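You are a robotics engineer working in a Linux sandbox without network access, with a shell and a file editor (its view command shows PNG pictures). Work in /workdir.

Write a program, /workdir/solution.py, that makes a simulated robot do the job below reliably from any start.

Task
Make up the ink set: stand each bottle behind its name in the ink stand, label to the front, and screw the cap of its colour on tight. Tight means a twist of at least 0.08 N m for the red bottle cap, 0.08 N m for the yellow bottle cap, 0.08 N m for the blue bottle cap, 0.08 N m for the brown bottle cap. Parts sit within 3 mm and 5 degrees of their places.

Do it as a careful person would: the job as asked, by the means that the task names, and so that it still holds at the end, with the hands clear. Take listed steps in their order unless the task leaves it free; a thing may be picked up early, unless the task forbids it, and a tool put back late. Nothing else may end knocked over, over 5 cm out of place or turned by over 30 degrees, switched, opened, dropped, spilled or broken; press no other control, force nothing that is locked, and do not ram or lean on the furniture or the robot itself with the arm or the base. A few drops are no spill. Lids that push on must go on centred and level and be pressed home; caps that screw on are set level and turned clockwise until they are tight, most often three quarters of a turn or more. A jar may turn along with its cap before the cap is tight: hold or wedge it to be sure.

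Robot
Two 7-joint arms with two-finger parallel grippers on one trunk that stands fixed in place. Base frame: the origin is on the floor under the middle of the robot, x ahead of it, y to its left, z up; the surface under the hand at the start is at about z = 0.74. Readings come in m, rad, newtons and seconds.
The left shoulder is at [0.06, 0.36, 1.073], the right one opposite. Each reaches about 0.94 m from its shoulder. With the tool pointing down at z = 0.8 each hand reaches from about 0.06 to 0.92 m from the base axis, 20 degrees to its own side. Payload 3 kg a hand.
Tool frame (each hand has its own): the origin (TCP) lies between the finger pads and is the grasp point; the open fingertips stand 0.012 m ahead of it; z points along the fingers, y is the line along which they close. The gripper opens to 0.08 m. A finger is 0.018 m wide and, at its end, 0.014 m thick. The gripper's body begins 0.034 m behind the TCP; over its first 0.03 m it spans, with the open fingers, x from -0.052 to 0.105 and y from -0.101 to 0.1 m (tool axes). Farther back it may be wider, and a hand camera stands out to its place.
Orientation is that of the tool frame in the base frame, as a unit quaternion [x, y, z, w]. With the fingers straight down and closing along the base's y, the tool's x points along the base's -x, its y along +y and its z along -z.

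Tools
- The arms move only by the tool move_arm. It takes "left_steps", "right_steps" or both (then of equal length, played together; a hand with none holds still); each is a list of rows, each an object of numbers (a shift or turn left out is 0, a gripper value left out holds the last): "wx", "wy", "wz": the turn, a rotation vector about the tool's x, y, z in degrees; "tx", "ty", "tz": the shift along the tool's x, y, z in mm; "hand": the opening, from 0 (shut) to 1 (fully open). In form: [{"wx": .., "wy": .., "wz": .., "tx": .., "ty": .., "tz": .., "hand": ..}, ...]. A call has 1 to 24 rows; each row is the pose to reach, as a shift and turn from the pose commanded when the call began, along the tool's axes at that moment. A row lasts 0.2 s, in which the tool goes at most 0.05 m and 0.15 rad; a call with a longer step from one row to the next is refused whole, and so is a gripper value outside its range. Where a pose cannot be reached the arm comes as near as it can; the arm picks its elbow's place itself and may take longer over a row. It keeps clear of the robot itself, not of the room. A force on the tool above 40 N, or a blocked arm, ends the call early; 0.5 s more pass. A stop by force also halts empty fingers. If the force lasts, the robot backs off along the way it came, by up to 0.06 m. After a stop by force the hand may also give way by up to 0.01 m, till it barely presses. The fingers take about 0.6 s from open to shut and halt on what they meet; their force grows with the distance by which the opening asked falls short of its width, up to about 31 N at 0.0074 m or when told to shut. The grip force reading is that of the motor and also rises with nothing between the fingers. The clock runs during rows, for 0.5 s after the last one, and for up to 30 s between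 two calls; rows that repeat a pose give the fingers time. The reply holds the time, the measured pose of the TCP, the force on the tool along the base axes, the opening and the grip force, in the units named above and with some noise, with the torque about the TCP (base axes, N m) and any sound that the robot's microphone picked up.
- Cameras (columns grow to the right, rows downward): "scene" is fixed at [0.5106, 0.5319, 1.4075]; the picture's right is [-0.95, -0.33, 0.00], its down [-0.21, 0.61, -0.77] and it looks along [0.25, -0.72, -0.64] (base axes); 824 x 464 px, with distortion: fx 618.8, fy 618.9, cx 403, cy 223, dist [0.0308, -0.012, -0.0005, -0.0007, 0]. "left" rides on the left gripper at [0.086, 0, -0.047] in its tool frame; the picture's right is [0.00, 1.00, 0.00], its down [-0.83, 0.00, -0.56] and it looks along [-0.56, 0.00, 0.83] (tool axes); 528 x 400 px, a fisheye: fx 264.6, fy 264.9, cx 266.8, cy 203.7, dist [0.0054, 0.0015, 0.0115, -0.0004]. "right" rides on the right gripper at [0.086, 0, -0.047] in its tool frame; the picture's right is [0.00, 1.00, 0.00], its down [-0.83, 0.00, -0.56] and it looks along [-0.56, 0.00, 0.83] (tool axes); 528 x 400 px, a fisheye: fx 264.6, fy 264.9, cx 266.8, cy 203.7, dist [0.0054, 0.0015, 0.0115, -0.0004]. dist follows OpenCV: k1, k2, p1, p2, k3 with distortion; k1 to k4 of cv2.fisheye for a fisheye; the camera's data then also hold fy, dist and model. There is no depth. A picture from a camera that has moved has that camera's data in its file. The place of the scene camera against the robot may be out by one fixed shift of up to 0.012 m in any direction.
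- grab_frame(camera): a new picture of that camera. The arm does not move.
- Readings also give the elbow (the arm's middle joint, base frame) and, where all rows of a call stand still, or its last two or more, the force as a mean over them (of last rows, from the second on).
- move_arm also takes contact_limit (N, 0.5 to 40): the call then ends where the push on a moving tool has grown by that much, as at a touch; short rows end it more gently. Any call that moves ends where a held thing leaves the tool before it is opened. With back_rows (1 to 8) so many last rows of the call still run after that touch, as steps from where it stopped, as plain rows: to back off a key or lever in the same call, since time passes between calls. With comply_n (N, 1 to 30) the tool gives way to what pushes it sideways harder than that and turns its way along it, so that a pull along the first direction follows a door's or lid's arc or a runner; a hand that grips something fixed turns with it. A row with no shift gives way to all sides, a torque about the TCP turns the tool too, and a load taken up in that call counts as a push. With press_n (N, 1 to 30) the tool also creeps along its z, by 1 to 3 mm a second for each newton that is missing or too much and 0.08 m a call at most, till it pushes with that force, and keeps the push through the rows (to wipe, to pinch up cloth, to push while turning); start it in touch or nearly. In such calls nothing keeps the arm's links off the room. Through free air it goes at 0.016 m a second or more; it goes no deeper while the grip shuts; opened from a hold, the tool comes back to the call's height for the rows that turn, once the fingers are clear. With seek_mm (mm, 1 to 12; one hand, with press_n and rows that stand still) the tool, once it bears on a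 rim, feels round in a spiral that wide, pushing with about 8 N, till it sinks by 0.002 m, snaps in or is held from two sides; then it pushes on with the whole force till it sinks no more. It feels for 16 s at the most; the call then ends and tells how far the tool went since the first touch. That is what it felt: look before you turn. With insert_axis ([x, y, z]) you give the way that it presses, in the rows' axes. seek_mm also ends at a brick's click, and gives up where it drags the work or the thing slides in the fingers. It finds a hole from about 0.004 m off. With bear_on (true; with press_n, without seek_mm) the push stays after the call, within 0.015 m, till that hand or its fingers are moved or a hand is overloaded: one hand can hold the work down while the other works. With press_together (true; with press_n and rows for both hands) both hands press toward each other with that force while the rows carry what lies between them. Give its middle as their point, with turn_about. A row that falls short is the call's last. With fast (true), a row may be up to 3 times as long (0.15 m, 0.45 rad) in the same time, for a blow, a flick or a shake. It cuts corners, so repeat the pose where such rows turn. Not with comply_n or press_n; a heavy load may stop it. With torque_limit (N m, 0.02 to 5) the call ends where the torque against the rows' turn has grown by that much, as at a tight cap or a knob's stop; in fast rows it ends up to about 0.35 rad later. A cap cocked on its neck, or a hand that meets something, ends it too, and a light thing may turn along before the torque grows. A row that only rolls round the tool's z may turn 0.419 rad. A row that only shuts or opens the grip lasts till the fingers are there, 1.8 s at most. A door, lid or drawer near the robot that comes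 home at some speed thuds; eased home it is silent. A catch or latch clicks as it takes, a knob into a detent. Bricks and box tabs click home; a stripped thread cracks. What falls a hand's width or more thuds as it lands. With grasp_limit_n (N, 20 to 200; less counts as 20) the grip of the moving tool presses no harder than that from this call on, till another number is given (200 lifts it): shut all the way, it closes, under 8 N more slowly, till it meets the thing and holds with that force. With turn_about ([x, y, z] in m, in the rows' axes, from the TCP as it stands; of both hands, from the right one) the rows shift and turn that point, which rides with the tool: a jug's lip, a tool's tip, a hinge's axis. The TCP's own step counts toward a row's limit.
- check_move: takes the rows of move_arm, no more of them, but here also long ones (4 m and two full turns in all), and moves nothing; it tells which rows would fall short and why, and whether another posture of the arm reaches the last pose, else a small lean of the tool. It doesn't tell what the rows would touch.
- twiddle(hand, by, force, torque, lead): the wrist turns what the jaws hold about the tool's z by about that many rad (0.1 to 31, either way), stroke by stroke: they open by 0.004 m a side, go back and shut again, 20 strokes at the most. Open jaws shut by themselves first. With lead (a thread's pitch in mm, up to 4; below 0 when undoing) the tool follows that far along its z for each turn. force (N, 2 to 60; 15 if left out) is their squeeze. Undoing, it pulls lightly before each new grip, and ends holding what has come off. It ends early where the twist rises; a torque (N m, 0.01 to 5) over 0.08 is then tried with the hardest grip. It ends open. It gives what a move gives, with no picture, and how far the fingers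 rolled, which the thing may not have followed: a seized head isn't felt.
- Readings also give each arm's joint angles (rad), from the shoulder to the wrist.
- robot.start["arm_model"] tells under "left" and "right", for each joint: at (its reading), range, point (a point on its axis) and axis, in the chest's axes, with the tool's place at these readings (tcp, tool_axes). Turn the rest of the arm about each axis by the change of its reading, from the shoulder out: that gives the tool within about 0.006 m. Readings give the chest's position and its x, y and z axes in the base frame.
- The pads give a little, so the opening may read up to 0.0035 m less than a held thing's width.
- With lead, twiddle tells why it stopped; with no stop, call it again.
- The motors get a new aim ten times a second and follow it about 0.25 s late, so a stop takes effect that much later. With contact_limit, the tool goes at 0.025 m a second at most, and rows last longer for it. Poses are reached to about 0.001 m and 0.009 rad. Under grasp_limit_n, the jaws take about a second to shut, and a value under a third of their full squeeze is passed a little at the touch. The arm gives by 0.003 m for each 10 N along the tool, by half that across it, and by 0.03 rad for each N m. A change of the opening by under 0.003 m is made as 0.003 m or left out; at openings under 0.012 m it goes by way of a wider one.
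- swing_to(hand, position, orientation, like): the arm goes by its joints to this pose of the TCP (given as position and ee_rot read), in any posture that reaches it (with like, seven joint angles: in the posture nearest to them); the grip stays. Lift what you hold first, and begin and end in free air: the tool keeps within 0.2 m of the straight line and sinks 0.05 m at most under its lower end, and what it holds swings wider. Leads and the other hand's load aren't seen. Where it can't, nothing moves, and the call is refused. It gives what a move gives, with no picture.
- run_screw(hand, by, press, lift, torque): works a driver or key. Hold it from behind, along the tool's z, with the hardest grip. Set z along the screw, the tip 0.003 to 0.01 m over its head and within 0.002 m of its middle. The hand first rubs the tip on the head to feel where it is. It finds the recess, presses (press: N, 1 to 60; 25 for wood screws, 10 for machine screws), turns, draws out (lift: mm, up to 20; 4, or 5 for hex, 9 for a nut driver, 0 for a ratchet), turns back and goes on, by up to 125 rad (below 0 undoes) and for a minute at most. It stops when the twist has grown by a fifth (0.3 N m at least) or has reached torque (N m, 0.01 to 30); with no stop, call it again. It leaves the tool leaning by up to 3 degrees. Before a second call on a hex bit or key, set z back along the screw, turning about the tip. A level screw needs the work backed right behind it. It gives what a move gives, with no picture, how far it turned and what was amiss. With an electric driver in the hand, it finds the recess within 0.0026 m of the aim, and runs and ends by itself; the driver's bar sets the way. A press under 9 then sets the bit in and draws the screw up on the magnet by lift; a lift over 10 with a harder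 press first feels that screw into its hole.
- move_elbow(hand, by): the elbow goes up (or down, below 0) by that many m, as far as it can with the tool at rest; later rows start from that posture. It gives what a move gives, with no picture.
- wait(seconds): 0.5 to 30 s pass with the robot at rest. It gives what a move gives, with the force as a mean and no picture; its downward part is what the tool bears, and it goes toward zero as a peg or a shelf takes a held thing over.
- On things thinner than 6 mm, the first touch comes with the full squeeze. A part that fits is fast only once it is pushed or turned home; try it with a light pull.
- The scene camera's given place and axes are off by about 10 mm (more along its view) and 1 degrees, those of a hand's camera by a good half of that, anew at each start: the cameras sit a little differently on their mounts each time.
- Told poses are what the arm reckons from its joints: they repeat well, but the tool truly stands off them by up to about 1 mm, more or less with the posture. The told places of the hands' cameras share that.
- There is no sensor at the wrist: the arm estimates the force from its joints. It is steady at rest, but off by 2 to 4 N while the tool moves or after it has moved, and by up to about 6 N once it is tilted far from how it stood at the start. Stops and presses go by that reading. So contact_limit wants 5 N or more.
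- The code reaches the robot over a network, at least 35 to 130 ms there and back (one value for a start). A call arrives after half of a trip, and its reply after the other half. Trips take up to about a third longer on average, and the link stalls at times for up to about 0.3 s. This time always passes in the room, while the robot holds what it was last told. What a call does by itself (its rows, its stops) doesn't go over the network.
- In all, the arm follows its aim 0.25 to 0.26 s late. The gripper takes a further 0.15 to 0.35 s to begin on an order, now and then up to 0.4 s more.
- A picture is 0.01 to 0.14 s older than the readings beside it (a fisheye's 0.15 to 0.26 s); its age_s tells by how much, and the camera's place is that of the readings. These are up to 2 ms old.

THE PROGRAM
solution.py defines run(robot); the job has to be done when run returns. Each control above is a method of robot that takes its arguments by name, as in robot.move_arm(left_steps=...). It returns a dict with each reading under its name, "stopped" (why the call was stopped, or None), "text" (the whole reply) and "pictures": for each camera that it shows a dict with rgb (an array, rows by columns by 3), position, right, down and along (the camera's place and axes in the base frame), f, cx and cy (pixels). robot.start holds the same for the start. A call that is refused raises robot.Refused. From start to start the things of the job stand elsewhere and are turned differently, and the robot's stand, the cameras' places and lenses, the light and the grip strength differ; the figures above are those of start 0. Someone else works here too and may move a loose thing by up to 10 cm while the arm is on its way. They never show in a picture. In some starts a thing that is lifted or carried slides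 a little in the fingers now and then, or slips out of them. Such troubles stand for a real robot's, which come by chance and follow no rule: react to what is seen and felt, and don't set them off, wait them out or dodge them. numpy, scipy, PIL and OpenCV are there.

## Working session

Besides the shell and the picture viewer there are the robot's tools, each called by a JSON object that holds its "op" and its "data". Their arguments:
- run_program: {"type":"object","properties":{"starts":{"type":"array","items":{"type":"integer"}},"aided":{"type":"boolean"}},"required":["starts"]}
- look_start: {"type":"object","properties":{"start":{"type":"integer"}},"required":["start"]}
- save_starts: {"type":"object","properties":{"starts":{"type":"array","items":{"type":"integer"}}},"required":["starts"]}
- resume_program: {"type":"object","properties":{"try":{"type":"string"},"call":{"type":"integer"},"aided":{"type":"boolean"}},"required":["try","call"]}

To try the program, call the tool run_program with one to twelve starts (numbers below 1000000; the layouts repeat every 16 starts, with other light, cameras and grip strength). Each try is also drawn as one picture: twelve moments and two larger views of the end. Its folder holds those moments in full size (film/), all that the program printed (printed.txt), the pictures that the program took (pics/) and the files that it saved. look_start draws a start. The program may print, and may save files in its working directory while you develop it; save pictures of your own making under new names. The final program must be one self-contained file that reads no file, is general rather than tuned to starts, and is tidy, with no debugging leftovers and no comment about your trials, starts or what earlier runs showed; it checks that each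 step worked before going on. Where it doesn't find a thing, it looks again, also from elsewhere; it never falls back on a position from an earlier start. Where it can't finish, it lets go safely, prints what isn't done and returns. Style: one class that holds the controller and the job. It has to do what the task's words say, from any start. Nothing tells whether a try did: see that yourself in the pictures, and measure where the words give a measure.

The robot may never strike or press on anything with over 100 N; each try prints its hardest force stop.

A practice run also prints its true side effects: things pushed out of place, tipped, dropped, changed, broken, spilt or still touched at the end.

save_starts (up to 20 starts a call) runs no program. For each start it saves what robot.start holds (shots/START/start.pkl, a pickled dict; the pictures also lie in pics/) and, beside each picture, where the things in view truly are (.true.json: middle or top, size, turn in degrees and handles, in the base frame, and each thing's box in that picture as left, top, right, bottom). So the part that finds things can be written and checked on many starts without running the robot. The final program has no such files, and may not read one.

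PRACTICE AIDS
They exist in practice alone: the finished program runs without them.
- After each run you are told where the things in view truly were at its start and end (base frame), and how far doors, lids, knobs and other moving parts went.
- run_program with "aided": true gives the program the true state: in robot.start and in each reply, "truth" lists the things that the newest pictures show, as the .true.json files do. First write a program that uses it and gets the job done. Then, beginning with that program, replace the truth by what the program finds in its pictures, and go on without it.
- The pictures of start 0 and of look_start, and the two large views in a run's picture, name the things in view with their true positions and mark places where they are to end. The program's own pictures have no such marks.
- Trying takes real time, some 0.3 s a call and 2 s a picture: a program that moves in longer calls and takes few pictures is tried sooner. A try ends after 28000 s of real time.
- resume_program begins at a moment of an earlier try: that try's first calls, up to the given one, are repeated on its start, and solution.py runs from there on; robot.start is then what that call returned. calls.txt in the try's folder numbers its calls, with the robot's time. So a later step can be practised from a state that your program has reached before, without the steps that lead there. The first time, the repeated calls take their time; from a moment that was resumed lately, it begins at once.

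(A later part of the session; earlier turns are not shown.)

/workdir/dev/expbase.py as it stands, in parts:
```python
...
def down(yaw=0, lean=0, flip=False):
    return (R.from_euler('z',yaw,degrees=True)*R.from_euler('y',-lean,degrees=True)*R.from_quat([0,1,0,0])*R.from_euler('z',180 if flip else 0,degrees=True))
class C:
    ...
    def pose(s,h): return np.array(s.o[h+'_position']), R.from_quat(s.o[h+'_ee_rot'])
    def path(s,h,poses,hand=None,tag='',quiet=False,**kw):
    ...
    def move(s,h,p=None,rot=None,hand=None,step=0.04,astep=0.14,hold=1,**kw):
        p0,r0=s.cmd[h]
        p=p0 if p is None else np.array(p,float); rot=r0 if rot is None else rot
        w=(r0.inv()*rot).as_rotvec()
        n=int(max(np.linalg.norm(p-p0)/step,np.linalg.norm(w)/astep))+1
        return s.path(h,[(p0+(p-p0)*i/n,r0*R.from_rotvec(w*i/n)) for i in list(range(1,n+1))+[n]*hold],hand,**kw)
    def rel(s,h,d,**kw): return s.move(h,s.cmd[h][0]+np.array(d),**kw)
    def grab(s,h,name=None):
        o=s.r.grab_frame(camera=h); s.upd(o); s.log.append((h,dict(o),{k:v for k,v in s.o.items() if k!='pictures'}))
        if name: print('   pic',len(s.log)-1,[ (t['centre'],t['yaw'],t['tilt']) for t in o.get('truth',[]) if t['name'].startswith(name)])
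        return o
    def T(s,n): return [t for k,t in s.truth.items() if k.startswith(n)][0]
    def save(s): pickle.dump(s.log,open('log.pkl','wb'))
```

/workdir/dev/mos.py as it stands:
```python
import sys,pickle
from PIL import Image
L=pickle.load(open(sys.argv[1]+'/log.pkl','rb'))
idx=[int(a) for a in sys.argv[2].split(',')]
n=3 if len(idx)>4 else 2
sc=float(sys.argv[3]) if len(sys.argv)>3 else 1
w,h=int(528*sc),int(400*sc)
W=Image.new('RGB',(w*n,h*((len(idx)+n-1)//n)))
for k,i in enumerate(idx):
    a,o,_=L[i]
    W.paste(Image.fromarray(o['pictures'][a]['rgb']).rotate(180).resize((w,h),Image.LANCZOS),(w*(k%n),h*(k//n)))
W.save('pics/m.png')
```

View /workdir/pics/m.png

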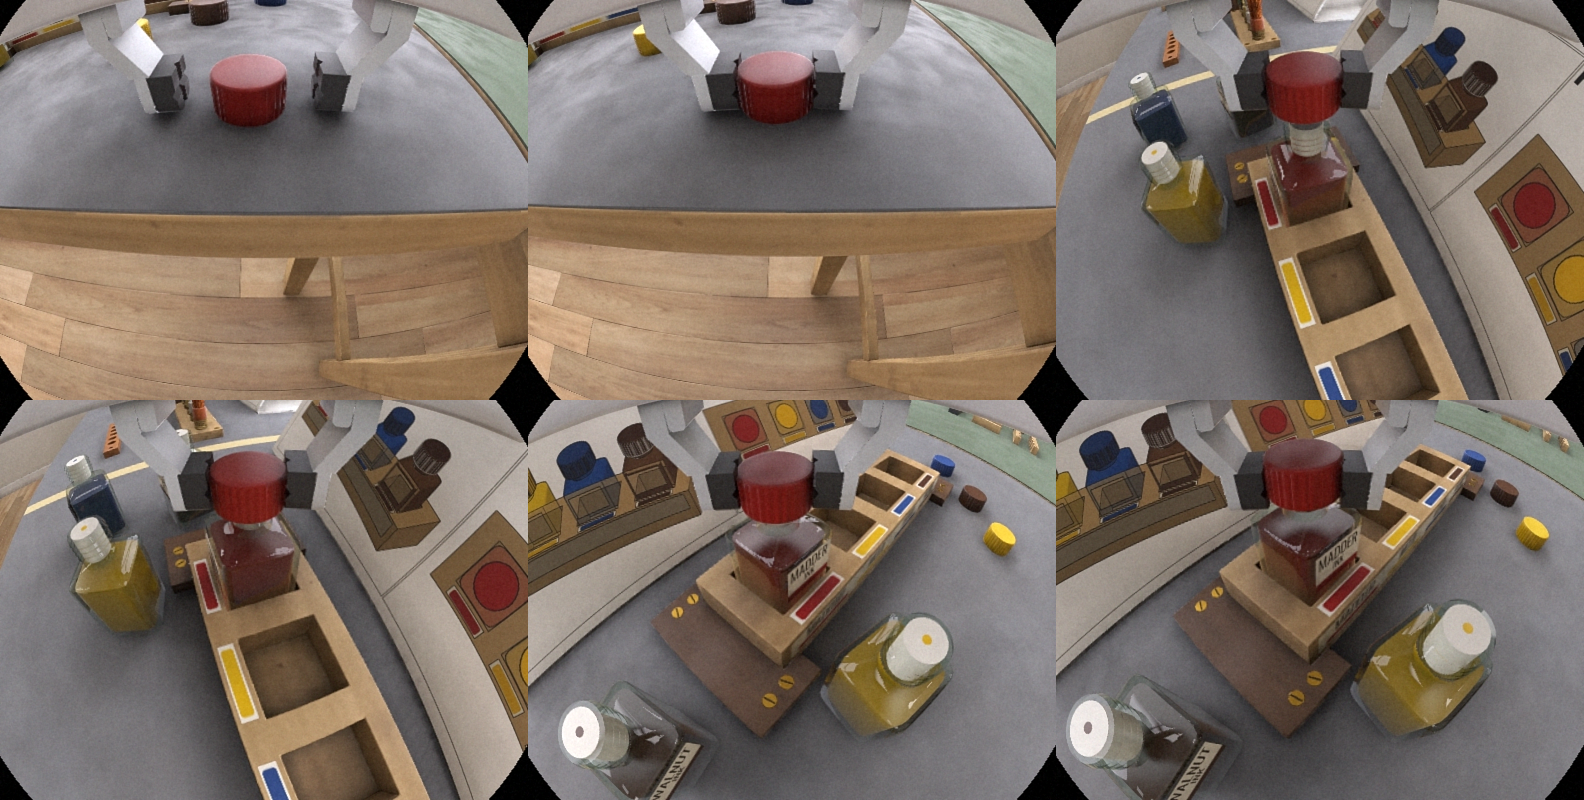

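```bash
cd /workdir; grep -n "" runs/004_start1/calls.txt | sed -n 18,28p | tr '\n' ';'; cat > dev/e3.py <<'E'
def run(robot):
    c=C(robot); H='right'
    def capinfo():
        o=c.grab(H); t=c.T('red'); b=c.T('madder'); print('      cap',t['centre'][2],t['yaw'],'bottle',b['yaw'],b['centre'][2])
    z=c.pose(H)[0][2]; print(c.pose(H)[0])
    c.cmd[H]=(np.array([0.73,0.008,z]),down(70))
    turned=0
    for stroke in range(6):
        for a in range(40,-51,-30):
            turned+=30
            c.move(H,[0.73,0.008,z-0.0005-0.003*min(turned,420)/360],rot=down(a),hold=1,astep=0.06,tag=str(a),torque_limit=0.3)
            if c.o['stopped']: break
        capinfo()
        c.move(H,hand=0.038,hold=0); capinfo(); c.move(H,rot=down(70)); capinfo(); c.move(H,hand=0.0,hold=0)
    c.save()
E
cat dev/expbase.py dev/e3.py > solution.py
```

```text
18:18 25.4 s move_arm;19:19 28.0 s move_arm;20:20 28.9 s move_arm;21:21 29.0 s grab_frame;22:22 31.5 s move_arm;23:23 31.6 s grab_frame;24:24 32.8 s move_arm;25:25 32.8 s grab_frame;26:26 34.0 s move_arm;27:27 34.1 s grab_frame;28:28 35.2 s move_arm;
```

{"op": "resume_program", "data": {"try": "runs/004_start1", "call": 22, "aided": true}}

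```text
start 1: the program ran to its end; ended at 135 s after 60 calls; force stops 0; side effects: ink madder cap is still touched; picture: runs/005_start1/film.png
truly, at the start (base frame, m): madder ink bottle middle [0.656, 0.204, 0.775], turned -70.0 degrees; weld ink bottle middle [0.659, 0.025, 0.775], turned -104.0 degrees; woad ink bottle middle [0.635, 0.119, 0.775], turned -73.0 degrees; walnut ink bottle middle [0.712, 0.109, 0.775], turned -77.0 degrees; red bottle cap middle [0.55, -0.242, 0.748], turned -66.0 degrees; yellow bottle cap middle [0.622, -0.162, 0.748], turned -98.0 degrees; blue bottle cap middle [0.709, -0.253, 0.748], turned -107.0 degrees; brown bottle cap middle [0.661, -0.208, 0.748], turned -91.0 degrees; pine brush head middle [0.75, 0.278, 0.786], turned -90.0 degrees; hemp brush head middle [0.75, 0.319, 0.786], turned -90.0 degrees; flax brush head middle [0.75, 0.36, 0.786], turned -90.0 degrees; brush yoke middle [0.62, 0.37, 0.745], turned -87.0 degrees; heather brush head middle [0.75, 0.401, 0.786], turned -90.0 degrees; rush brush head middle [0.75, 0.442, 0.786], turned -90.0 degrees
truly, at the end (base frame, m): madder ink bottle middle [0.73, 0.008, 0.783], turned -91.0 degrees; weld ink bottle middle [0.659, 0.025, 0.775], turned -104.0 degrees; woad ink bottle middle [0.635, 0.119, 0.775], turned -73.0 degrees; walnut ink bottle middle [0.712, 0.109, 0.775], turned -77.0 degrees; red bottle cap middle [0.73, 0.008, 0.813], turned 7.0 degrees; yellow bottle cap middle [0.622, -0.162, 0.748], turned -98.0 degrees; blue bottle cap middle [0.709, -0.253, 0.748], turned -107.0 degrees; brown bottle cap middle [0.661, -0.208, 0.748], turned -91.0 degrees; ink stand middle [0.73, -0.07, 0.754], turned -90.0 degrees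; ink set leaflet middle [0.893, -0.029, 0.873], turned -94.0 degrees; pine brush head middle [0.75, 0.278, 0.786], turned -90.0 degrees; brush yoke middle [0.62, 0.37, 0.745], turned -87.0 degrees; hemp brush head middle [0.75, 0.319, 0.786], turned -90.0 degrees; heather brush head middle [0.75, 0.401, 0.786], turned -90.0 degrees; flax brush head middle [0.75, 0.36, 0.786], turned -90.0 degrees; rush brush head middle [0.75, 0.442, 0.786], turned -90.0 degrees
821.2] err [0.1 0.2 0.3] [-0.1   0.05 -0.16] F [0.3, 0.2, -0.6] T [-0.13, 0.05, -0.11] op 0.038 0.1  
      cap 0.815 -115.0 bottle -92.0 0.783
99.0  r [730.2   8.2 821.1] err [0.2 0.2 0.2] [ 0.04 -0.25 -0.04] F [-0.9, -0.5, -0.6] T [-0.12, -0.12, -0.09] op 0.038 0.2  
      cap 0.815 -115.0 bottle -92.0 0.783
100.0  r [730.3   8.3 821.2] err [0.3 0.3 0.3] [ 0.04 -0.25 -0.04] F [-0.8, -0.4, -0.7] T [-0.11, -0.14, -0.1] op 0.027 27.9  
102.6 40 r [730.2   8.2 821. ] err [0.2 0.2 0.1] [-0.03 -0.25  0.24] F [-0.4, -1.9, -1.2] T [0.08, 0.01, -0.03] op 0.027 28.7  
105.1 10 r [729.9   8.1 820.7] err [-0.1  0.1 -0.2] [-0.1  -0.12  0.1 ] F [-1.5, 0.6, -1.0] T [-0.22, -0.2, -0.06] op 0.027 27.9  
107.7 -20 r [729.9   8.  820.9] err [-0.1  0.  -0. ] [-0.13 -0.09  0.08] F [-2.4, -0.2, -1.9] T [-0.23, -0.19, -0.03] op 0.027 27.1  
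110.3 -50 r [729.9   8.1 820.4] err [-0.1  0.1 -0.5] [-0.06  0.15 -0.05] F [-1.1, -0.5, 0.3] T [-0.11, -0.04, -0.11] op 0.027 28.3  
      cap 0.815 125.0 bottle -92.0 0.783
111.5  r [730.2   8.2 821.6] err [0.2 0.2 0.7] [-0.06  0.15 -0.05] F [-0.8, -0.2, -0.8] T [-0.1, -0.07, -0.16] op 0.0376 0.0  
      cap 0.814 126.0 bottle -90.0 0.783
115.4  r [730.    8.4 821.3] err [0.  0.4 0.4] [ 0.07 -0.09  0.05] F [-0.5, -1.5, -2.3] T [0.06, -0.07, -0.06] op 0.0376 0.1  
      cap 0.814 126.0 bottle -90.0 0.783
116.6  r [730.    8.4 821.3] err [0.  0.4 0.4] [ 0.07 -0.09  0.05] F [-0.4, -1.7, -2.3] T [0.06, -0.03, -0.04] op 0.027 28.3  
119.2 40 r [730.1   8.2 821.1] err [0.1 0.2 0.2] [ 0.25 -0.03 -0.12] F [1.3, -1.4, -0.9] T [-0.08, 0.11, -0.07] op 0.027 28.4  
121.8 10 r [730.1   8.1 820.6] err [ 0.1  0.1 -0.3] [ 0.12 -0.1   0.33] F [-1.0, -3.9, -0.9] T [0.33, 0.01, -0.05] op 0.027 27.9  
124.3 -20 r [730.    8.  820.5] err [ 0.   0.  -0.4] [ 0.21 -0.15 -0.04] F [-1.0, 0.2, -0.8] T [-0.1, -0.07, 0.0] op 0.027 27.9  
127.7 -50 r [730.    7.8 820.7] err [ 0.  -0.2 -0.2] [ 0.06 -0.15  0.31] F [-1.0, -2.4, -0.5] T [0.1, -0.08, -0.01] op 0.027 27.7  
      cap 0.814 7.0 bottle -92.0 0.784
129.7  r [729.9   7.8 820.5] err [-0.1 -0.2 -0.4] [ 0.01 -0.26 -0.16] F [-1.6, -1.6, -0.6] T [-0.11, -0.11, -0.15] op 0.0376 0.1  
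      cap 0.813 7.0 bottle -91.0 0.783
133.5  r [729.8   7.9 820.4] err [-0.2 -0.1 -0.5] [-0.09 -0.07  0.21] F [-1.4, -1.2, -2.5] T [-0.01, -0.06, -0.02] op 0.0376 0.0  
      cap 0.813 7.0 bottle -91.0 0.783
134.6  r [729.9   7.9 820.7] err [-0.1 -0.1 -0.2] [-0.09 -0.07  0.05] F [-0.7, -1.5, -2.2] T [-0.04, -0.07, -0.04] op 0.027 28.0
```

```bash
cd /workdir; tail -2 runs/005_start1/calls.txt; cat > dev/e3.py <<'E'
def run(robot):
    c=C(robot); H='right'
    def capinfo():
        o=c.grab(H); t=c.T('red'); b=c.T('madder'); return ('cap',t['centre'][2],t['yaw'],'bottle',b['yaw'],b['centre'][2])
    z=0.8209
    c.cmd[H]=(np.array([0.73,0.008,z]),down(70))
    for stroke in range(2):
        for a in range(62,-51,-8):
            z-=0.003*8/360
            o=c.move(H,[0.73,0.008,z],rot=down(a),hold=2,astep=0.06,quiet=True)
            print(a,round(c.pose(H)[0][2],4),(c.pose(H)[1]*down(a).inv()).as_rotvec(degrees=True)[2].round(1),o['right_ft_force'][2],o['right_wrist_torque'][2],*capinfo(),o['stopped'] or '',[l[:100] for l in o['text'].split('\n') if not l.startswith(('t:','left','right','chest','stopped'))] or '')
        c.move(H,hand=0.038,hold=0); c.move(H,rot=down(70),quiet=True); print(capinfo()); c.move(H,hand=0.0,hold=0,quiet=True)
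    c.save()
E
cat dev/expbase.py dev/e3.py > solution.py
```

```text
81 133.6 s grab_frame
82 134.6 s move_arm
```

{"op": "resume_program", "data": {"try": "runs/005_start1", "call": 82, "aided": true}}

```text
start 1: the program ran to its end; ended at 197 s after 68 calls; force stops 0; side effects: ink madder cap is still touched; picture: runs/006_start1/film.png
truly, at the start (base frame, m): madder ink bottle middle [0.656, 0.204, 0.775], turned -70.0 degrees; weld ink bottle middle [0.659, 0.025, 0.775], turned -104.0 degrees; woad ink bottle middle [0.635, 0.119, 0.775], turned -73.0 degrees; walnut ink bottle middle [0.712, 0.109, 0.775], turned -77.0 degrees; red bottle cap middle [0.55, -0.242, 0.748], turned -66.0 degrees; yellow bottle cap middle [0.622, -0.162, 0.748], turned -98.0 degrees; blue bottle cap middle [0.709, -0.253, 0.748], turned -107.0 degrees; brown bottle cap middle [0.661, -0.208, 0.748], turned -91.0 degrees; pine brush head middle [0.75, 0.278, 0.786], turned -90.0 degrees; hemp brush head middle [0.75, 0.319, 0.786], turned -90.0 degrees; flax brush head middle [0.75, 0.36, 0.786], turned -90.0 degrees; brush yoke middle [0.62, 0.37, 0.745], turned -87.0 degrees; heather brush head middle [0.75, 0.401, 0.786], turned -90.0 degrees; rush brush head middle [0.75, 0.442, 0.786], turned -90.0 degrees
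truly, at the end (base frame, m): madder ink bottle middle [0.73, 0.008, 0.783], turned -91.0 degrees; weld ink bottle middle [0.659, 0.025, 0.775], turned -104.0 degrees; woad ink bottle middle [0.635, 0.119, 0.775], turned -73.0 degrees; walnut ink bottle middle [0.712, 0.109, 0.775], turned -77.0 degrees; red bottle cap middle [0.73, 0.008, 0.813], turned 3.0 degrees; yellow bottle cap middle [0.622, -0.162, 0.748], turned -98.0 degrees; blue bottle cap middle [0.709, -0.253, 0.748], turned -107.0 degrees; brown bottle cap middle [0.661, -0.208, 0.748], turned -91.0 degrees; ink stand middle [0.73, -0.07, 0.754], turned -90.0 degrees; ink set leaflet middle [0.893, -0.029, 0.873], turned -94.0 degrees; pine brush head middle [0.75, 0.278, 0.786], turned -90.0 degrees; brush yoke middle [0.62, 0.37, 0.745], turned -87.0 degrees; hemp brush head middle [0.75, 0.319, 0.786], turned -90.0 degrees; heather brush head middle [0.75, 0.401, 0.786], turned -90.0 degrees; rush brush head middle [0.75, 0.442, 0.786], turned -90.0 degrees; flax brush head middle [0.75, 0.36, 0.786], turned -90.0 degrees
62 0.8207 0.5 -2.8 0.32 cap 0.813 2.0 bottle -92.0 0.783  
54 0.8207 0.7 -1.3 0.2 cap 0.813 2.0 bottle -92.0 0.783  
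46 0.8207 0.8 -1.8 0.29 cap 0.813 2.0 bottle -92.0 0.783  
38 0.8207 0.6 -2.2 0.17 cap 0.813 2.0 bottle -92.0 0.783  
30 0.8207 0.4 -3.4 0.22 cap 0.813 2.0 bottle -92.0 0.783  
22 0.8206 0.8 -2.1 0.32 cap 0.813 2.0 bottle -92.0 0.783  
14 0.8206 0.6 -2.0 0.23 cap 0.813 2.0 bottle -92.0 0.783  
6 0.8206 0.7 0.2 0.21 cap 0.813 2.0 bottle -92.0 0.783  
-2 0.8207 0.6 0.2 0.2 cap 0.813 2.0 bottle -92.0 0.783  
-10 0.8206 0.7 -0.1 0.25 cap 0.813 2.0 bottle -92.0 0.783  
-18 0.8206 0.4 2.8 0.18 cap 0.813 2.0 bottle -92.0 0.783  
-26 0.8205 0.8 5.1 0.33 cap 0.813 2.0 bottle -92.0 0.783  
-34 0.8204 0.4 0.5 0.24 cap 0.813 2.0 bottle -92.0 0.783  
-42 0.8203 0.4 2.8 0.18 cap 0.813 2.0 bottle -92.0 0.783  
-50 0.8203 0.7 1.9 0.23 cap 0.813 2.0 bottle -92.0 0.783  
160.6  r [729.6   8.  819.3] err [-0.4  0.  -0.6] [ 0.1  -0.05  0.2 ] F [-0.6, -2.6, 0.3] T [0.16, 0.11, 0.0] op 0.0376 0.1  
('cap', 0.813, 2.0, 'bottle', -92.0, 0.783)
62 0.8193 0.7 -1.6 0.17 cap 0.813 2.0 bottle -92.0 0.783  
54 0.8192 0.5 -0.8 0.13 cap 0.813 2.0 bottle -92.0 0.783  
46 0.8188 0.7 -1.5 0.41 cap 0.813 2.0 bottle -92.0 0.783  
38 0.8188 0.4 0.1 0.23 cap 0.813 2.0 bottle -92.0 0.783  
30 0.819 0.4 -0.4 0.19 cap 0.813 2.0 bottle -92.0 0.783  
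22 0.819 0.7 -1.9 0.35 cap 0.813 2.0 bottle -92.0 0.783  
14 0.819 0.6 -1.6 0.23 cap 0.813 2.0 bottle -92.0 0.783  
6 0.8188 0.7 -0.9 0.19 cap 0.813 2.0 bottle -92.0 0.783  
-2 0.8195 0.6 1.7 0.34 cap 0.814 2.0 bottle -92.0 0.784  
-10 0.8189 0.7 -1.1 0.28 cap 0.814 2.0 bottle -92.0 0.783  
-18 0.8189 0.2 2.8 0.08 cap 0.813 2.0 bottle -92.0 0.783  
-26 0.8192 0.9 3.0 0.59 cap 0.814 2.0 bottle -92.0 0.783  
-34 0.8189 0.5 1.9 0.26 cap 0.813 2.0 bottle -92.0 0.783  
-42 0.8188 0.5 1.5 0.21 cap 0.813 2.0 bottle -92.0 0.783  
-50 0.8187 0.6 3.5 0.27 cap 0.813 2.0 bottle -92.0 0.783  
191.6  r [729.5   7.7 817.7] err [-0.5 -0.3 -1.2] [0.05 0.1  0.1 ] F [-1.8, -0.6, -0.6] T [0.0, -0.16, -0.06] op 0.0376 0.1  
('cap', 0.813, 3.0, 'bottle', -91.0, 0.783)
```

```bash
cd /workdir; cat > dev/e4.py <<'E'
def run(robot):
    c=C(robot); L='left'; H='right'
    def J(h): print('      q',c.o[h+'_joint angles'],c.o[h+'_elbow'])
    b=c.T('weld'); x,y,_=b['centre']; yaw=-35
    c.move(H,[0.5,-0.45,1.0],quiet=True)
    c.move(L,[x,y,0.87],down(yaw,0),hand=0.045); J(L)
    c.move(L,[x,y,0.809],quiet=True)
    c.move(L,hand=0.0,hold=0,quiet=True)
    c.rel(L,[0,0,0.02],quiet=True)
    c.move(L,[0.73,0.03,0.829],down(0),quiet=True); c.move(L,[0.73,0.03,0.809],quiet=True)
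    c.move(L,hand=0.045,hold=0,quiet=True); c.rel(L,[0,0,0.05],quiet=True)
    c.grab(L,'weld'); x,y,_=c.T('weld')['centre']; yaw=(c.T('weld')['yaw']+45)%90-45
    c.move(L,[x,y,0.87],down(-23+yaw,42)); J(L)
    c.move(L,[x,y,0.8125]); J(L); c.grab(L,'weld')
    c.move(L,hand=0.0,hold=0)
    c.rel(L,[0,0,0.04]); c.grab(L,'weld')
    c.move(L,[0.82,0.004,0.8525],down(-23,42)); J(L)
    c.move(L,[0.88,0.004,0.8525]); J(L); c.grab(L,'weld')
    c.move(L,[0.88,0.004,0.815],contact_limit=10,step=0.003); J(L); c.grab(L,'weld')
    c.move(L,hand=0.04,hold=0); c.rel(L,[-0.03,0.01,0.08],quiet=True); c.grab(L,'weld')
    c.move(L,[0.55,0.4,1.0],down(0),quiet=True)
    b=c.T('blue'); x,y,_=b['centre']
    c.move(H,[0.6,-0.2,0.95],down(100),quiet=True); J(H)
    c.move(H,[0.6,-0.2,0.95],down(20,0,True),quiet=True); J(H)
    c.move(H,[x,y,0.84],down(20,45,True),hand=0.05); J(H); c.grab(H,'blue')
    c.move(H,[x,y,0.757],contact_limit=8); J(H); c.grab(H,'blue')
    c.move(H,hand=0.0,hold=0); c.rel(H,[0,0,0.1]); c.grab(H,'blue')
    c.move(H,[0.86,0.004,0.857]); J(H); c.grab(H,'blue')
    c.move(H,[0.88,0.004,0.845],down(24,45,True)); J(H); c.grab(H,('blue','weld'))
    c.move(H,[0.88,0.004,0.82],contact_limit=6,step=0.002); J(H); c.grab(H,('blue','weld'))
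    c.save()
E
cat dev/expbase.py dev/e4.py > solution.py
```

```text
(no output)
```

{"op": "run_program", "data": {"starts": [12], "aided": true}}

```text
start 12: the program ran to its end; ended at 58 s after 40 calls; force stops 0; side effects: none; picture: runs/007_start12/film.png
truly, at the start (base frame, m): madder ink bottle middle [0.72, 0.286, 0.775], turned -82.0 degrees; weld ink bottle middle [0.784, 0.037, 0.775], turned 145.0 degrees; woad ink bottle middle [0.706, 0.167, 0.775], turned 29.0 degrees; walnut ink bottle middle [0.82, 0.186, 0.775], turned -58.0 degrees; red bottle cap middle [0.698, -0.221, 0.748], turned -116.0 degrees; yellow bottle cap middle [0.825, -0.143, 0.748], turned -105.0 degrees; blue bottle cap middle [0.702, -0.061, 0.748], turned -105.0 degrees; brown bottle cap middle [0.809, -0.09, 0.748], turned -110.0 degrees; brush yoke middle [0.77, 0.47, 0.745], turned -87.0 degrees; pine brush head middle [0.9, 0.378, 0.786], turned -90.0 degrees; hemp brush head middle [0.9, 0.419, 0.786], turned -90.0 degrees
truly, at the end (base frame, m): madder ink bottle middle [0.72, 0.286, 0.775], turned -82.0 degrees; weld ink bottle middle [0.881, 0.004, 0.783], turned -180.0 degrees; woad ink bottle middle [0.706, 0.167, 0.775], turned 29.0 degrees; walnut ink bottle middle [0.82, 0.186, 0.775], turned -58.0 degrees; red bottle cap middle [0.698, -0.221, 0.748], turned -116.0 degrees; yellow bottle cap middle [0.825, -0.143, 0.748], turned -105.0 degrees; brown bottle cap middle [0.809, -0.09, 0.748], turned -110.0 degrees; ink stand middle [0.88, 0.03, 0.754], turned -90.0 degrees; ink set leaflet middle [1.066, 0.079, 0.873], turned -94.0 degrees; brush yoke middle [0.77, 0.47, 0.745], turned -87.0 degrees; pine brush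 head middle [0.9, 0.378, 0.786], turned -90.0 degrees; hemp brush head middle [0.9, 0.419, 0.786], turned -90.0 degrees; flax brush head middle [0.9, 0.46, 0.786], turned -90.0 degrees; heather brush head middle [0.9, 0.501, 0.786], turned -90.0 degrees; rush brush head middle [0.9, 0.542, 0.786], turned -90.0 degrees
T [-0.07, -0.22, 0.08] op 0.0187 38.2  
      q [0.323, 1.255, 0.138, 0.911, -0.291, 0.253, 0.171] [0.3649, 0.2462, 1.0931]
   pic 3 [([0.88, 0.004, 0.815], -180.0, 0)]
27.4  l [880.8   3.5 820.6] err [ 0.8 -0.5  5.6] [-0.16  0.06 -0.05] F [-0.8, -0.4, 8.2] T [0.1, 0.42, 0.14] op 0.0187 37.9  
      q [0.332, 1.36, 0.138, 0.803, -0.283, 0.257, 0.155] [0.365, 0.243, 1.059]
   pic 4 [([0.881, 0.004, 0.783], -180.0, 0)]
29.5  l [880.7   3.5 820.6] err [ 0.7 -0.5  5.6] [-0.16  0.06 -0.05] F [1.3, -1.7, 2.0] T [0.08, 0.29, 0.15] op 0.0396 0.0  
   pic 5 [([0.881, 0.004, 0.783], -180.0, 0)]
      q [0.248, 0.199, 0.04, 2.147, -0.012, 0.798, -1.445] [0.198, -0.3211, 1.366]
      q [0.07, 0.204, 0.222, 2.145, -0.065, 0.799, -3.161] [0.2009, -0.332, 1.366]
43.7  r [702.  -61.3 840.6] err [ 0.  -0.3  0.6] [-0.05  0.09 -0.06] F [0.0, -0.3, -0.6] T [0.18, -0.09, 0.19] op 0.0499 0.0  
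      q [0.688, 0.775, -0.307, 1.99, -0.183, -0.386, -2.738] [0.29, -0.2031, 1.244]
   pic 6 [([0.702, -0.061, 0.748], -105.0, 0)]
48.0  r [701.9 -61.6 756.7] err [-0.1 -0.6 -0.3] [-0.09 -0.02 -0.22] F [0.4, -0.4, -1.0] T [0.02, 0.06, 0.18] op 0.0499 0.2  
      q [0.696, 1.0, -0.319, 1.868, -0.148, -0.48, -2.7] [0.313, -0.1822, 1.1782]
   pic 7 [([0.693, -0.112, 0.748], -104.0, 0)]
49.9  r [701.9 -61.5 756.8] err [-0.1 -0.5 -0.2] [-0.03 -0.01 -0.07] F [0.6, -0.4, -1.0] T [0.02, 0.08, 0.18] op 0.0 30.0  
51.4  r [701.9 -61.9 856.9] err [-0.1 -0.9 -0.1] [-0.09 -0.02 -0.22] F [-0.3, -1.7, 0.1] T [0.24, 0.0, 0.09] op 0.0 29.3  
   pic 8 [([0.693, -0.112, 0.748], -104.0, 0)]
53.4  r [860.    3.8 857.2] err [ 0.  -0.2  0.2] [-0.05  0.09 -0.06] F [-3.1, -1.8, -1.5] T [0.1, -0.14, 0.04] op 0.0 29.7  
      q [0.436, 1.159, -0.044, 1.098, -0.232, 0.106, -2.833] [0.3538, -0.2269, 1.1239]
   pic 9 [([0.693, -0.112, 0.748], -104.0, 0)]
54.6  r [879.9   3.1 844.6] err [-0.1 -0.9 -0.4] [-0.31 -0.02 -0.02] F [-1.6, -0.6, -1.3] T [0.04, -0.31, 0.01] op 0.0 30.1  
      q [0.349, 1.293, 0.105, 0.885, -0.248, 0.185, -2.998] [0.3639, -0.2399, 1.0799]
   pic 10 [([0.881, 0.004, 0.783], -180.0, 0), ([0.693, -0.112, 0.748], -104.0, 0)]
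57.4  r [880.3   3.5 833.1] err [ 0.3 -0.5 13.1] [-0.27 -0.01 -0.12] F [-1.7, 0.2, 0.6] T [-0.02, 0.02, 0.15] op 0.0 29.3 stopped in row 10 (right hand): the force on the tool changed by as much as was asked; the 
      q [0.351, 1.333, 0.108, 0.845, -0.251, 0.187, -3.0] [0.3641, -0.24, 1.0679]
   pic 11 [([0.881, 0.004, 0.783], -180.0, 0), ([0.693, -0.112, 0.748], -104.0, 0)]
```

```bash
cd /workdir; head -12 runs/007_start12/printed.txt | cut -c1-170; python3 dev/mos.py runs/007_start12 1,3,4,6,7,10 1
```

```text
5.0  l [784.   36.4 869.6] err [ 0.  -0.6 -0.4] [ 0.11 -0.03  0.09] F [-0.1, -0.4, -0.1] T [-0.06, 0.13, 0.09] op 0.0451 0.0  
      q [0.339, 1.096, 0.166, 0.867, -0.161, 1.189, -0.134] [0.3562, 0.2408, 1.145]
   pic 0 [([0.73, 0.03, 0.775], -180.0, 0)]
16.5  l [730.4  29.9 870. ] err [ 0.4 -0.1  0. ] [-0.16  0.06 -0.05] F [0.1, -0.5, -0.1] T [-0.07, -0.05, 0.07] op 0.0449 0.0  
      q [0.545, 0.745, -0.154, 1.841, -0.337, -0.183, 0.424] [0.301, 0.2291, 1.2501]
17.8  l [729.6  29.5 812.6] err [-0.4 -0.5  0.1] [-0.04  0.14 -0.02] F [-0.4, -1.4, 0.5] T [0.14, 0.15, 0.34] op 0.0449 0.1  
      q [0.576, 0.883, -0.19, 1.784, -0.298, -0.26, 0.429] [0.3159, 0.212, 1.211]
   pic 1 [([0.73, 0.03, 0.775], -180.0, 0)]
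19.7  l [729.7  29.6 812.7] err [-0.3 -0.4  0.2] [-0.16  0.06 -0.05] F [-0.2, -1.5, 0.5] T [0.09, 0.07, 0.34] op 0.0187 37.8  
20.9  l [729.9  30.  852.6] err [-0.1  0.   0.1] [-0.14  0.16 -0.06] F [0.3, -1.5, -1.1] T [0.18, -0.16, 0.15] op 0.0187 38.2  
   pic 2 [([0.73, 0.03, 0.815], -180.0, 0)]
22.6  l [819.6   4.4 852.8] err [-0.4  0.4  0.3] [-0.16  0.06 -0.05] F [1.0, -0.7, -1.8] T [-0.19, -0.21, 0.06] op 0.0187 38.4  
```

View /workdir/pics/m.png

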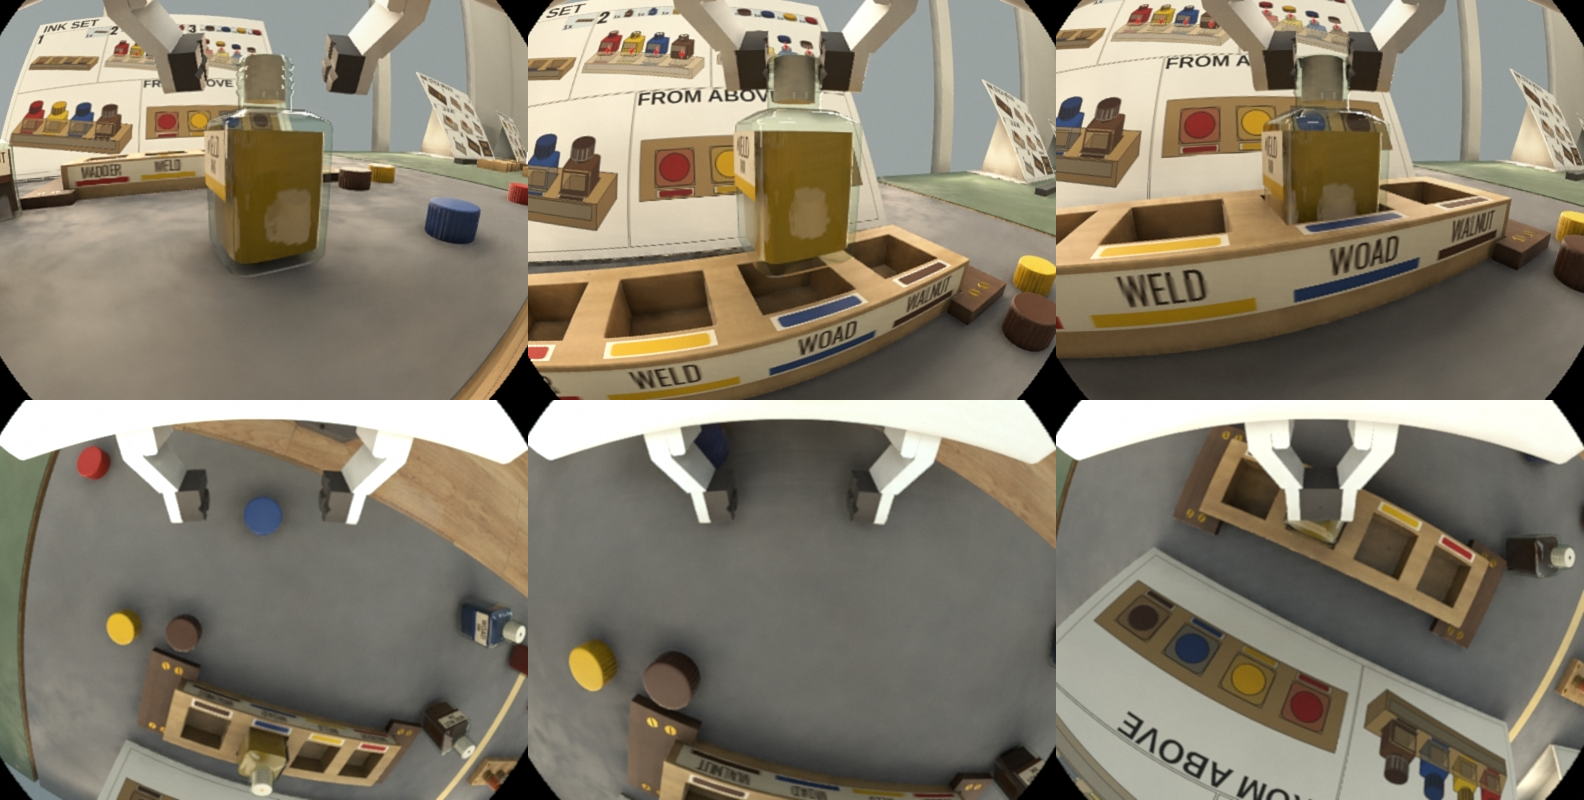

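View /workdir/runs/007_start12/film.png

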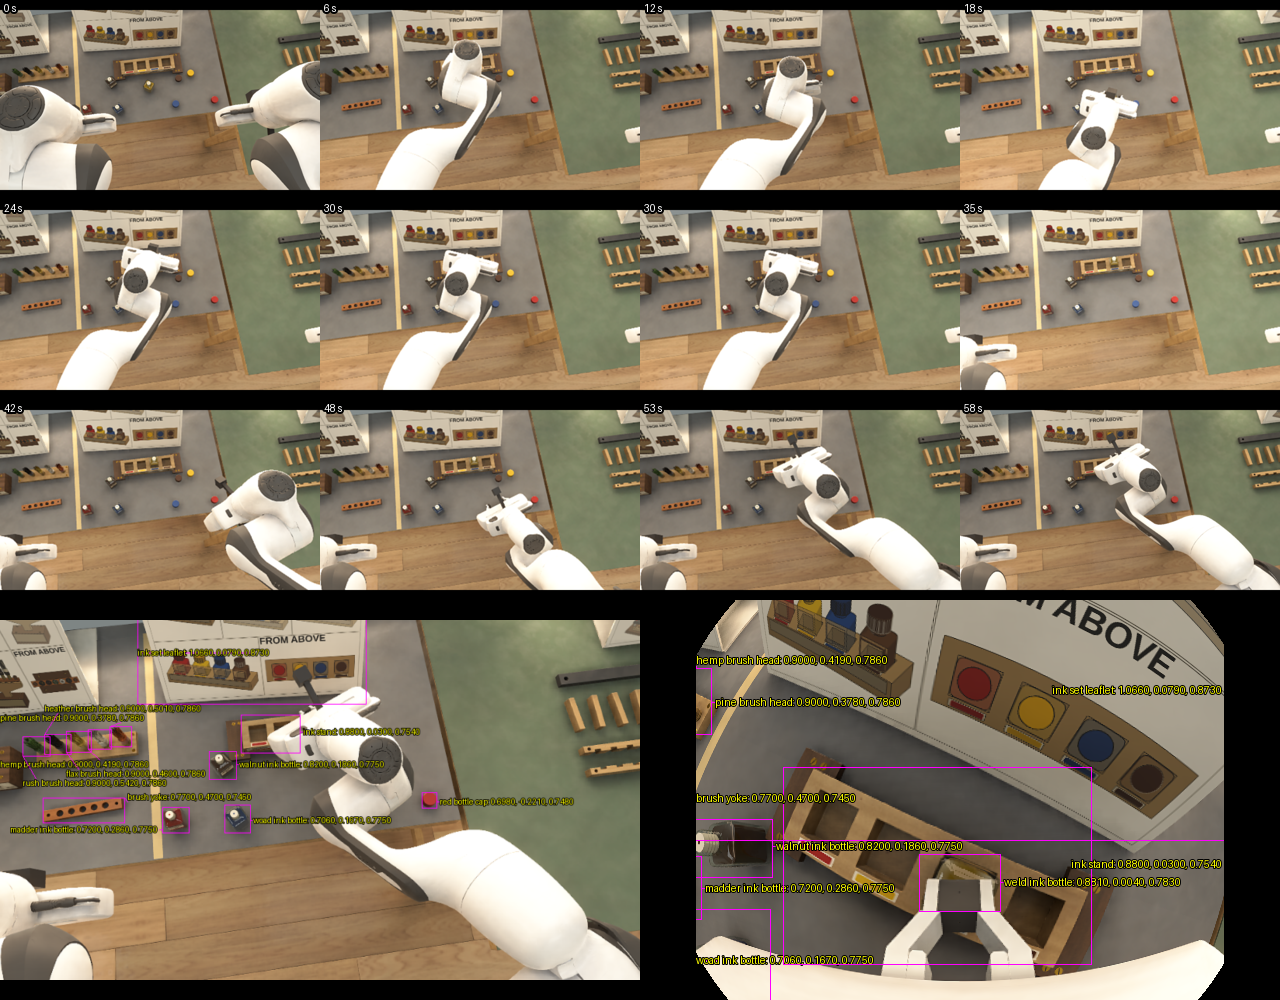

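```bash
cd /workdir; sed -n 26,33p runs/007_start12/calls.txt | tr '\n' ';'; cat > dev/e5.py <<'E'
def run(robot):
    c=C(robot); L='left'; H='right'
    def J(h): print('      q',c.o[h+'_joint angles'],c.o[h+'_elbow'])
    def capinfo():
        o=c.grab(H); t=c.T('blue'); b=c.T('weld'); return ('cap',t['centre'],t['yaw'],t['tilt'],'bottle',b['yaw'],b['centre'][2])
    c.rel(H,[0,0,0.06],hand=0.05,quiet=True)
    x,y=0.693,-0.112
    c.move(H,[x,y,0.82],down(20,45,True),quiet=True)
    c.move(H,[x,y,0.7565],contact_limit=8); J(H); c.grab(H,'blue')
    c.move(H,hand=0.0,hold=0,grasp_limit_n=20); c.rel(H,[0,0,0.1],quiet=True); c.grab(H,'blue')
    c.move(H,[0.86,0.004,0.857],quiet=True)
    A0,A1=46,2
    c.move(H,[0.8805,0.004,0.845],down(A0,45,True)); J(H); c.grab(H,('blue','weld'))
    c.move(H,[0.8805,0.004,0.82],contact_limit=6,step=0.002); J(H); c.grab(H,('blue','weld'))
    z=c.pose(H)[0][2]-0.0005; P=np.array([0.8805,0.004,z]); c.cmd[H]=(np.array([0.8805,0.004,z+0.0005]),down(A0,45,True))
    turned=0
    for k in range(21):
        poses=[]
        for a in np.linspace(A0,A1,9)[1:]:
            turned+=(A0-A1)/8
            poses.append((P-[0,0,0.003*min(turned,720)/360],down(a,45,True)))
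        o=c.path(H,poses+poses[-1:]*2,quiet=True); pm,rm=c.pose(H)
        print(k,(pm-poses[-1][0])*1000,(rm*poses[-1][1].inv()).as_rotvec(degrees=True),o['right_ft_force'],o['right_wrist_torque'],o['right_grasp_force'],*capinfo(),(o['stopped'] or '')[:80])
        if k==0: J(H)
        c.move(H,hand=0.036,hold=0,quiet=True)
        c.path(H,[(poses[-1][0],down(a,45,True)) for a in np.linspace(A1,A0,7)[1:]],quiet=True)
        o=c.move(H,hand=0.0,hold=0,quiet=True)
        print('       ',o['right_ft_force'],o['right_wrist_torque'],o['right_opening'])
    c.save()
E
cat dev/expbase.py dev/e5.py > solution.py
```

```text
26 38.2 s move_arm;27 41.6 s move_arm;28 43.7 s move_arm;29 43.9 s grab_frame;30 48.0 s move_arm;31 48.2 s grab_frame;32 49.9 s move_arm;33 51.4 s move_arm;
```

{"op": "resume_program", "data": {"try": "runs/007_start12", "call": 30, "aided": true}}

```text
start 12: the program ran to its end; ended at 229 s after 117 calls; force stops 0; side effects: ink woad cap is still touched; picture: runs/008_start12/film.png
truly, at the start (base frame, m): madder ink bottle middle [0.72, 0.286, 0.775], turned -82.0 degrees; weld ink bottle middle [0.784, 0.037, 0.775], turned 145.0 degrees; woad ink bottle middle [0.706, 0.167, 0.775], turned 29.0 degrees; walnut ink bottle middle [0.82, 0.186, 0.775], turned -58.0 degrees; red bottle cap middle [0.698, -0.221, 0.748], turned -116.0 degrees; yellow bottle cap middle [0.825, -0.143, 0.748], turned -105.0 degrees; blue bottle cap middle [0.702, -0.061, 0.748], turned -105.0 degrees; brown bottle cap middle [0.809, -0.09, 0.748], turned -110.0 degrees; brush yoke middle [0.77, 0.47, 0.745], turned -87.0 degrees; pine brush head middle [0.9, 0.378, 0.786], turned -90.0 degrees; hemp brush head middle [0.9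, 0.419, 0.786], turned -90.0 degrees
truly, at the end (base frame, m): madder ink bottle middle [0.72, 0.286, 0.775], turned -82.0 degrees; weld ink bottle middle [0.88, 0.005, 0.783], turned 179.0 degrees; woad ink bottle middle [0.706, 0.167, 0.775], turned 29.0 degrees; walnut ink bottle middle [0.82, 0.186, 0.775], turned -58.0 degrees; red bottle cap middle [0.698, -0.221, 0.748], turned -116.0 degrees; yellow bottle cap middle [0.825, -0.143, 0.748], turned -105.0 degrees; blue bottle cap middle [0.88, 0.005, 0.813], turned -79.0 degrees; brown bottle cap middle [0.809, -0.09, 0.748], turned -110.0 degrees; ink stand middle [0.88, 0.031, 0.754], turned -90.0 degrees; ink set leaflet middle [1.066, 0.079, 0.873], turned -94.0 degrees; brush yoke middle [0.77, 0.47, 0.745], turned -87.0 degrees; pine brush head middle [0.9, 0.378, 0.786], turned -90.0 degrees; hemp brush head middle [0.9, 0.419, 0.786], turned -90.0 degrees; flax brush head middle [0.9, 0.46, 0.786], turned -90.0 degrees; heather brush head middle [0.9, 0.501, 0.786], turned -90.0 degrees; rush brush head middle [0.9, 0.542, 0.786], turned -90.0 degrees
[0.06, 0.25, 0.39] 0.0269
8 [ 0.1  0.9 -0.8] [ 0.17 -0.18  0.3 ] [-2.1, -0.5, 0.0] [-0.09, -0.07, -0.08] 18.4 cap [0.88, 0.005, 0.816] -113.0 0 bottle 179.0 0.783 
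        [-0.4, 2.6, -1.3] [-0.08, 0.06, -0.16] 0.0269
9 [-0.2   0.9  -0.33] [-0.05 -0.03  0.21] [-2.2, -1.8, -2.0] [-0.01, -0.22, 0.11] 19.0 cap [0.88, 0.005, 0.816] -157.0 0 bottle 179.0 0.783 
        [0.6, 0.6, -0.5] [0.08, 0.04, -0.18] 0.0269
10 [-0.1   0.9  -0.47] [ 0.16 -0.03  0.3 ] [-2.6, 0.4, -2.3] [-0.07, -0.28, -0.01] 17.2 cap [0.88, 0.005, 0.815] 159.0 0 bottle 179.0 0.783 
        [0.7, 1.7, -1.9] [0.06, 0.0, -0.01] 0.0269
11 [ 0.   1.1 -0.5] [0.01 0.08 0.36] [-1.7, 0.3, -0.1] [-0.06, -0.08, -0.03] 19.2 cap [0.879, 0.005, 0.815] 115.0 0 bottle 179.0 0.783 
        [-0.1, 0.7, -2.9] [0.01, -0.17, -0.04] 0.0269
12 [-0.2   0.8  -0.53] [ 0.1  -0.07  0.15] [-1.0, -0.9, -0.9] [-0.03, -0.03, 0.25] 17.8 cap [0.88, 0.005, 0.815] 72.0 0 bottle 178.0 0.783 
        [-0.1, 0.3, -2.2] [0.17, -0.06, 0.07] 0.0269
13 [-0.1   0.8  -0.77] [ 0.06 -0.03  0.26] [-2.3, -1.2, -1.7] [-0.01, -0.22, 0.08] 18.8 cap [0.88, 0.005, 0.814] 28.0 0 bottle 179.0 0.783 
        [0.1, 1.0, 0.3] [0.01, 0.03, 0.0] 0.0269
14 [-0.4  1.  -0.3] [-0.03 -0.18  0.47] [-2.9, -2.4, -0.3] [0.0, -0.12, 0.18] 18.1 cap [0.88, 0.005, 0.814] -16.0 0 bottle 178.0 0.783 
        [-0.4, 1.4, -1.4] [-0.01, -0.05, -0.05] 0.0269
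15 [-0.3   1.   -0.93] [-0.09 -0.03  0.32] [-0.7, -2.7, 0.9] [0.15, 0.06, 0.18] 17.6 cap [0.88, 0.005, 0.814] -60.0 0 bottle 178.0 0.783 
        [0.7, 0.8, -2.5] [-0.01, 0.06, 0.06] 0.0269
16 [ 0.   0.8 -1. ] [ 0.18 -0.07  0.56] [-2.7, -0.7, -1.2] [-0.11, -0.22, 0.31] 17.8 cap [0.88, 0.005, 0.814] -80.0 1 bottle 178.0 0.783 
        [1.2, 0.6, -0.3] [0.0, 0.29, -0.05] 0.0269
17 [ 0.   0.6 -0.8] [ 0.14 -0.28  0.66] [0.2, 0.3, -0.4] [-0.06, -0.16, 0.16] 20.8 cap [0.88, 0.005, 0.813] -80.0 0 bottle 178.0 0.783 
        [1.0, 0.5, -2.1] [0.09, 0.17, -0.02] 0.0269
18 [-0.1  1.  -0.7] [ 0.14 -0.28  0.66] [-2.7, -2.0, -1.2] [0.06, -0.35, 0.21] 18.3 cap [0.88, 0.005, 0.814] -80.0 0 bottle 178.0 0.783 
        [-0.2, 0.0, -2.1] [0.11, 0.02, 0.07] 0.0269
19 [-0.1  0.7 -0.8] [ 0.13 -0.54  0.41] [1.9, -0.7, -3.9] [-0.15, -0.33, 0.05] 18.7 cap [0.88, 0.005, 0.813] -80.0 0 bottle 178.0 0.783 
        [-1.4, 0.3, -0.5] [-0.14, -0.11, 0.14] 0.0269
20 [ 0.   0.8 -0.9] [ 0.25 -0.17  0.71] [-0.9, -1.3, 1.3] [-0.03, 0.0, 0.1] 18.4 cap [0.88, 0.005, 0.814] -80.0 0 bottle 178.0 0.783 
        [0.0, 1.0, -1.2] [-0.04, 0.03, -0.08] 0.0269
```

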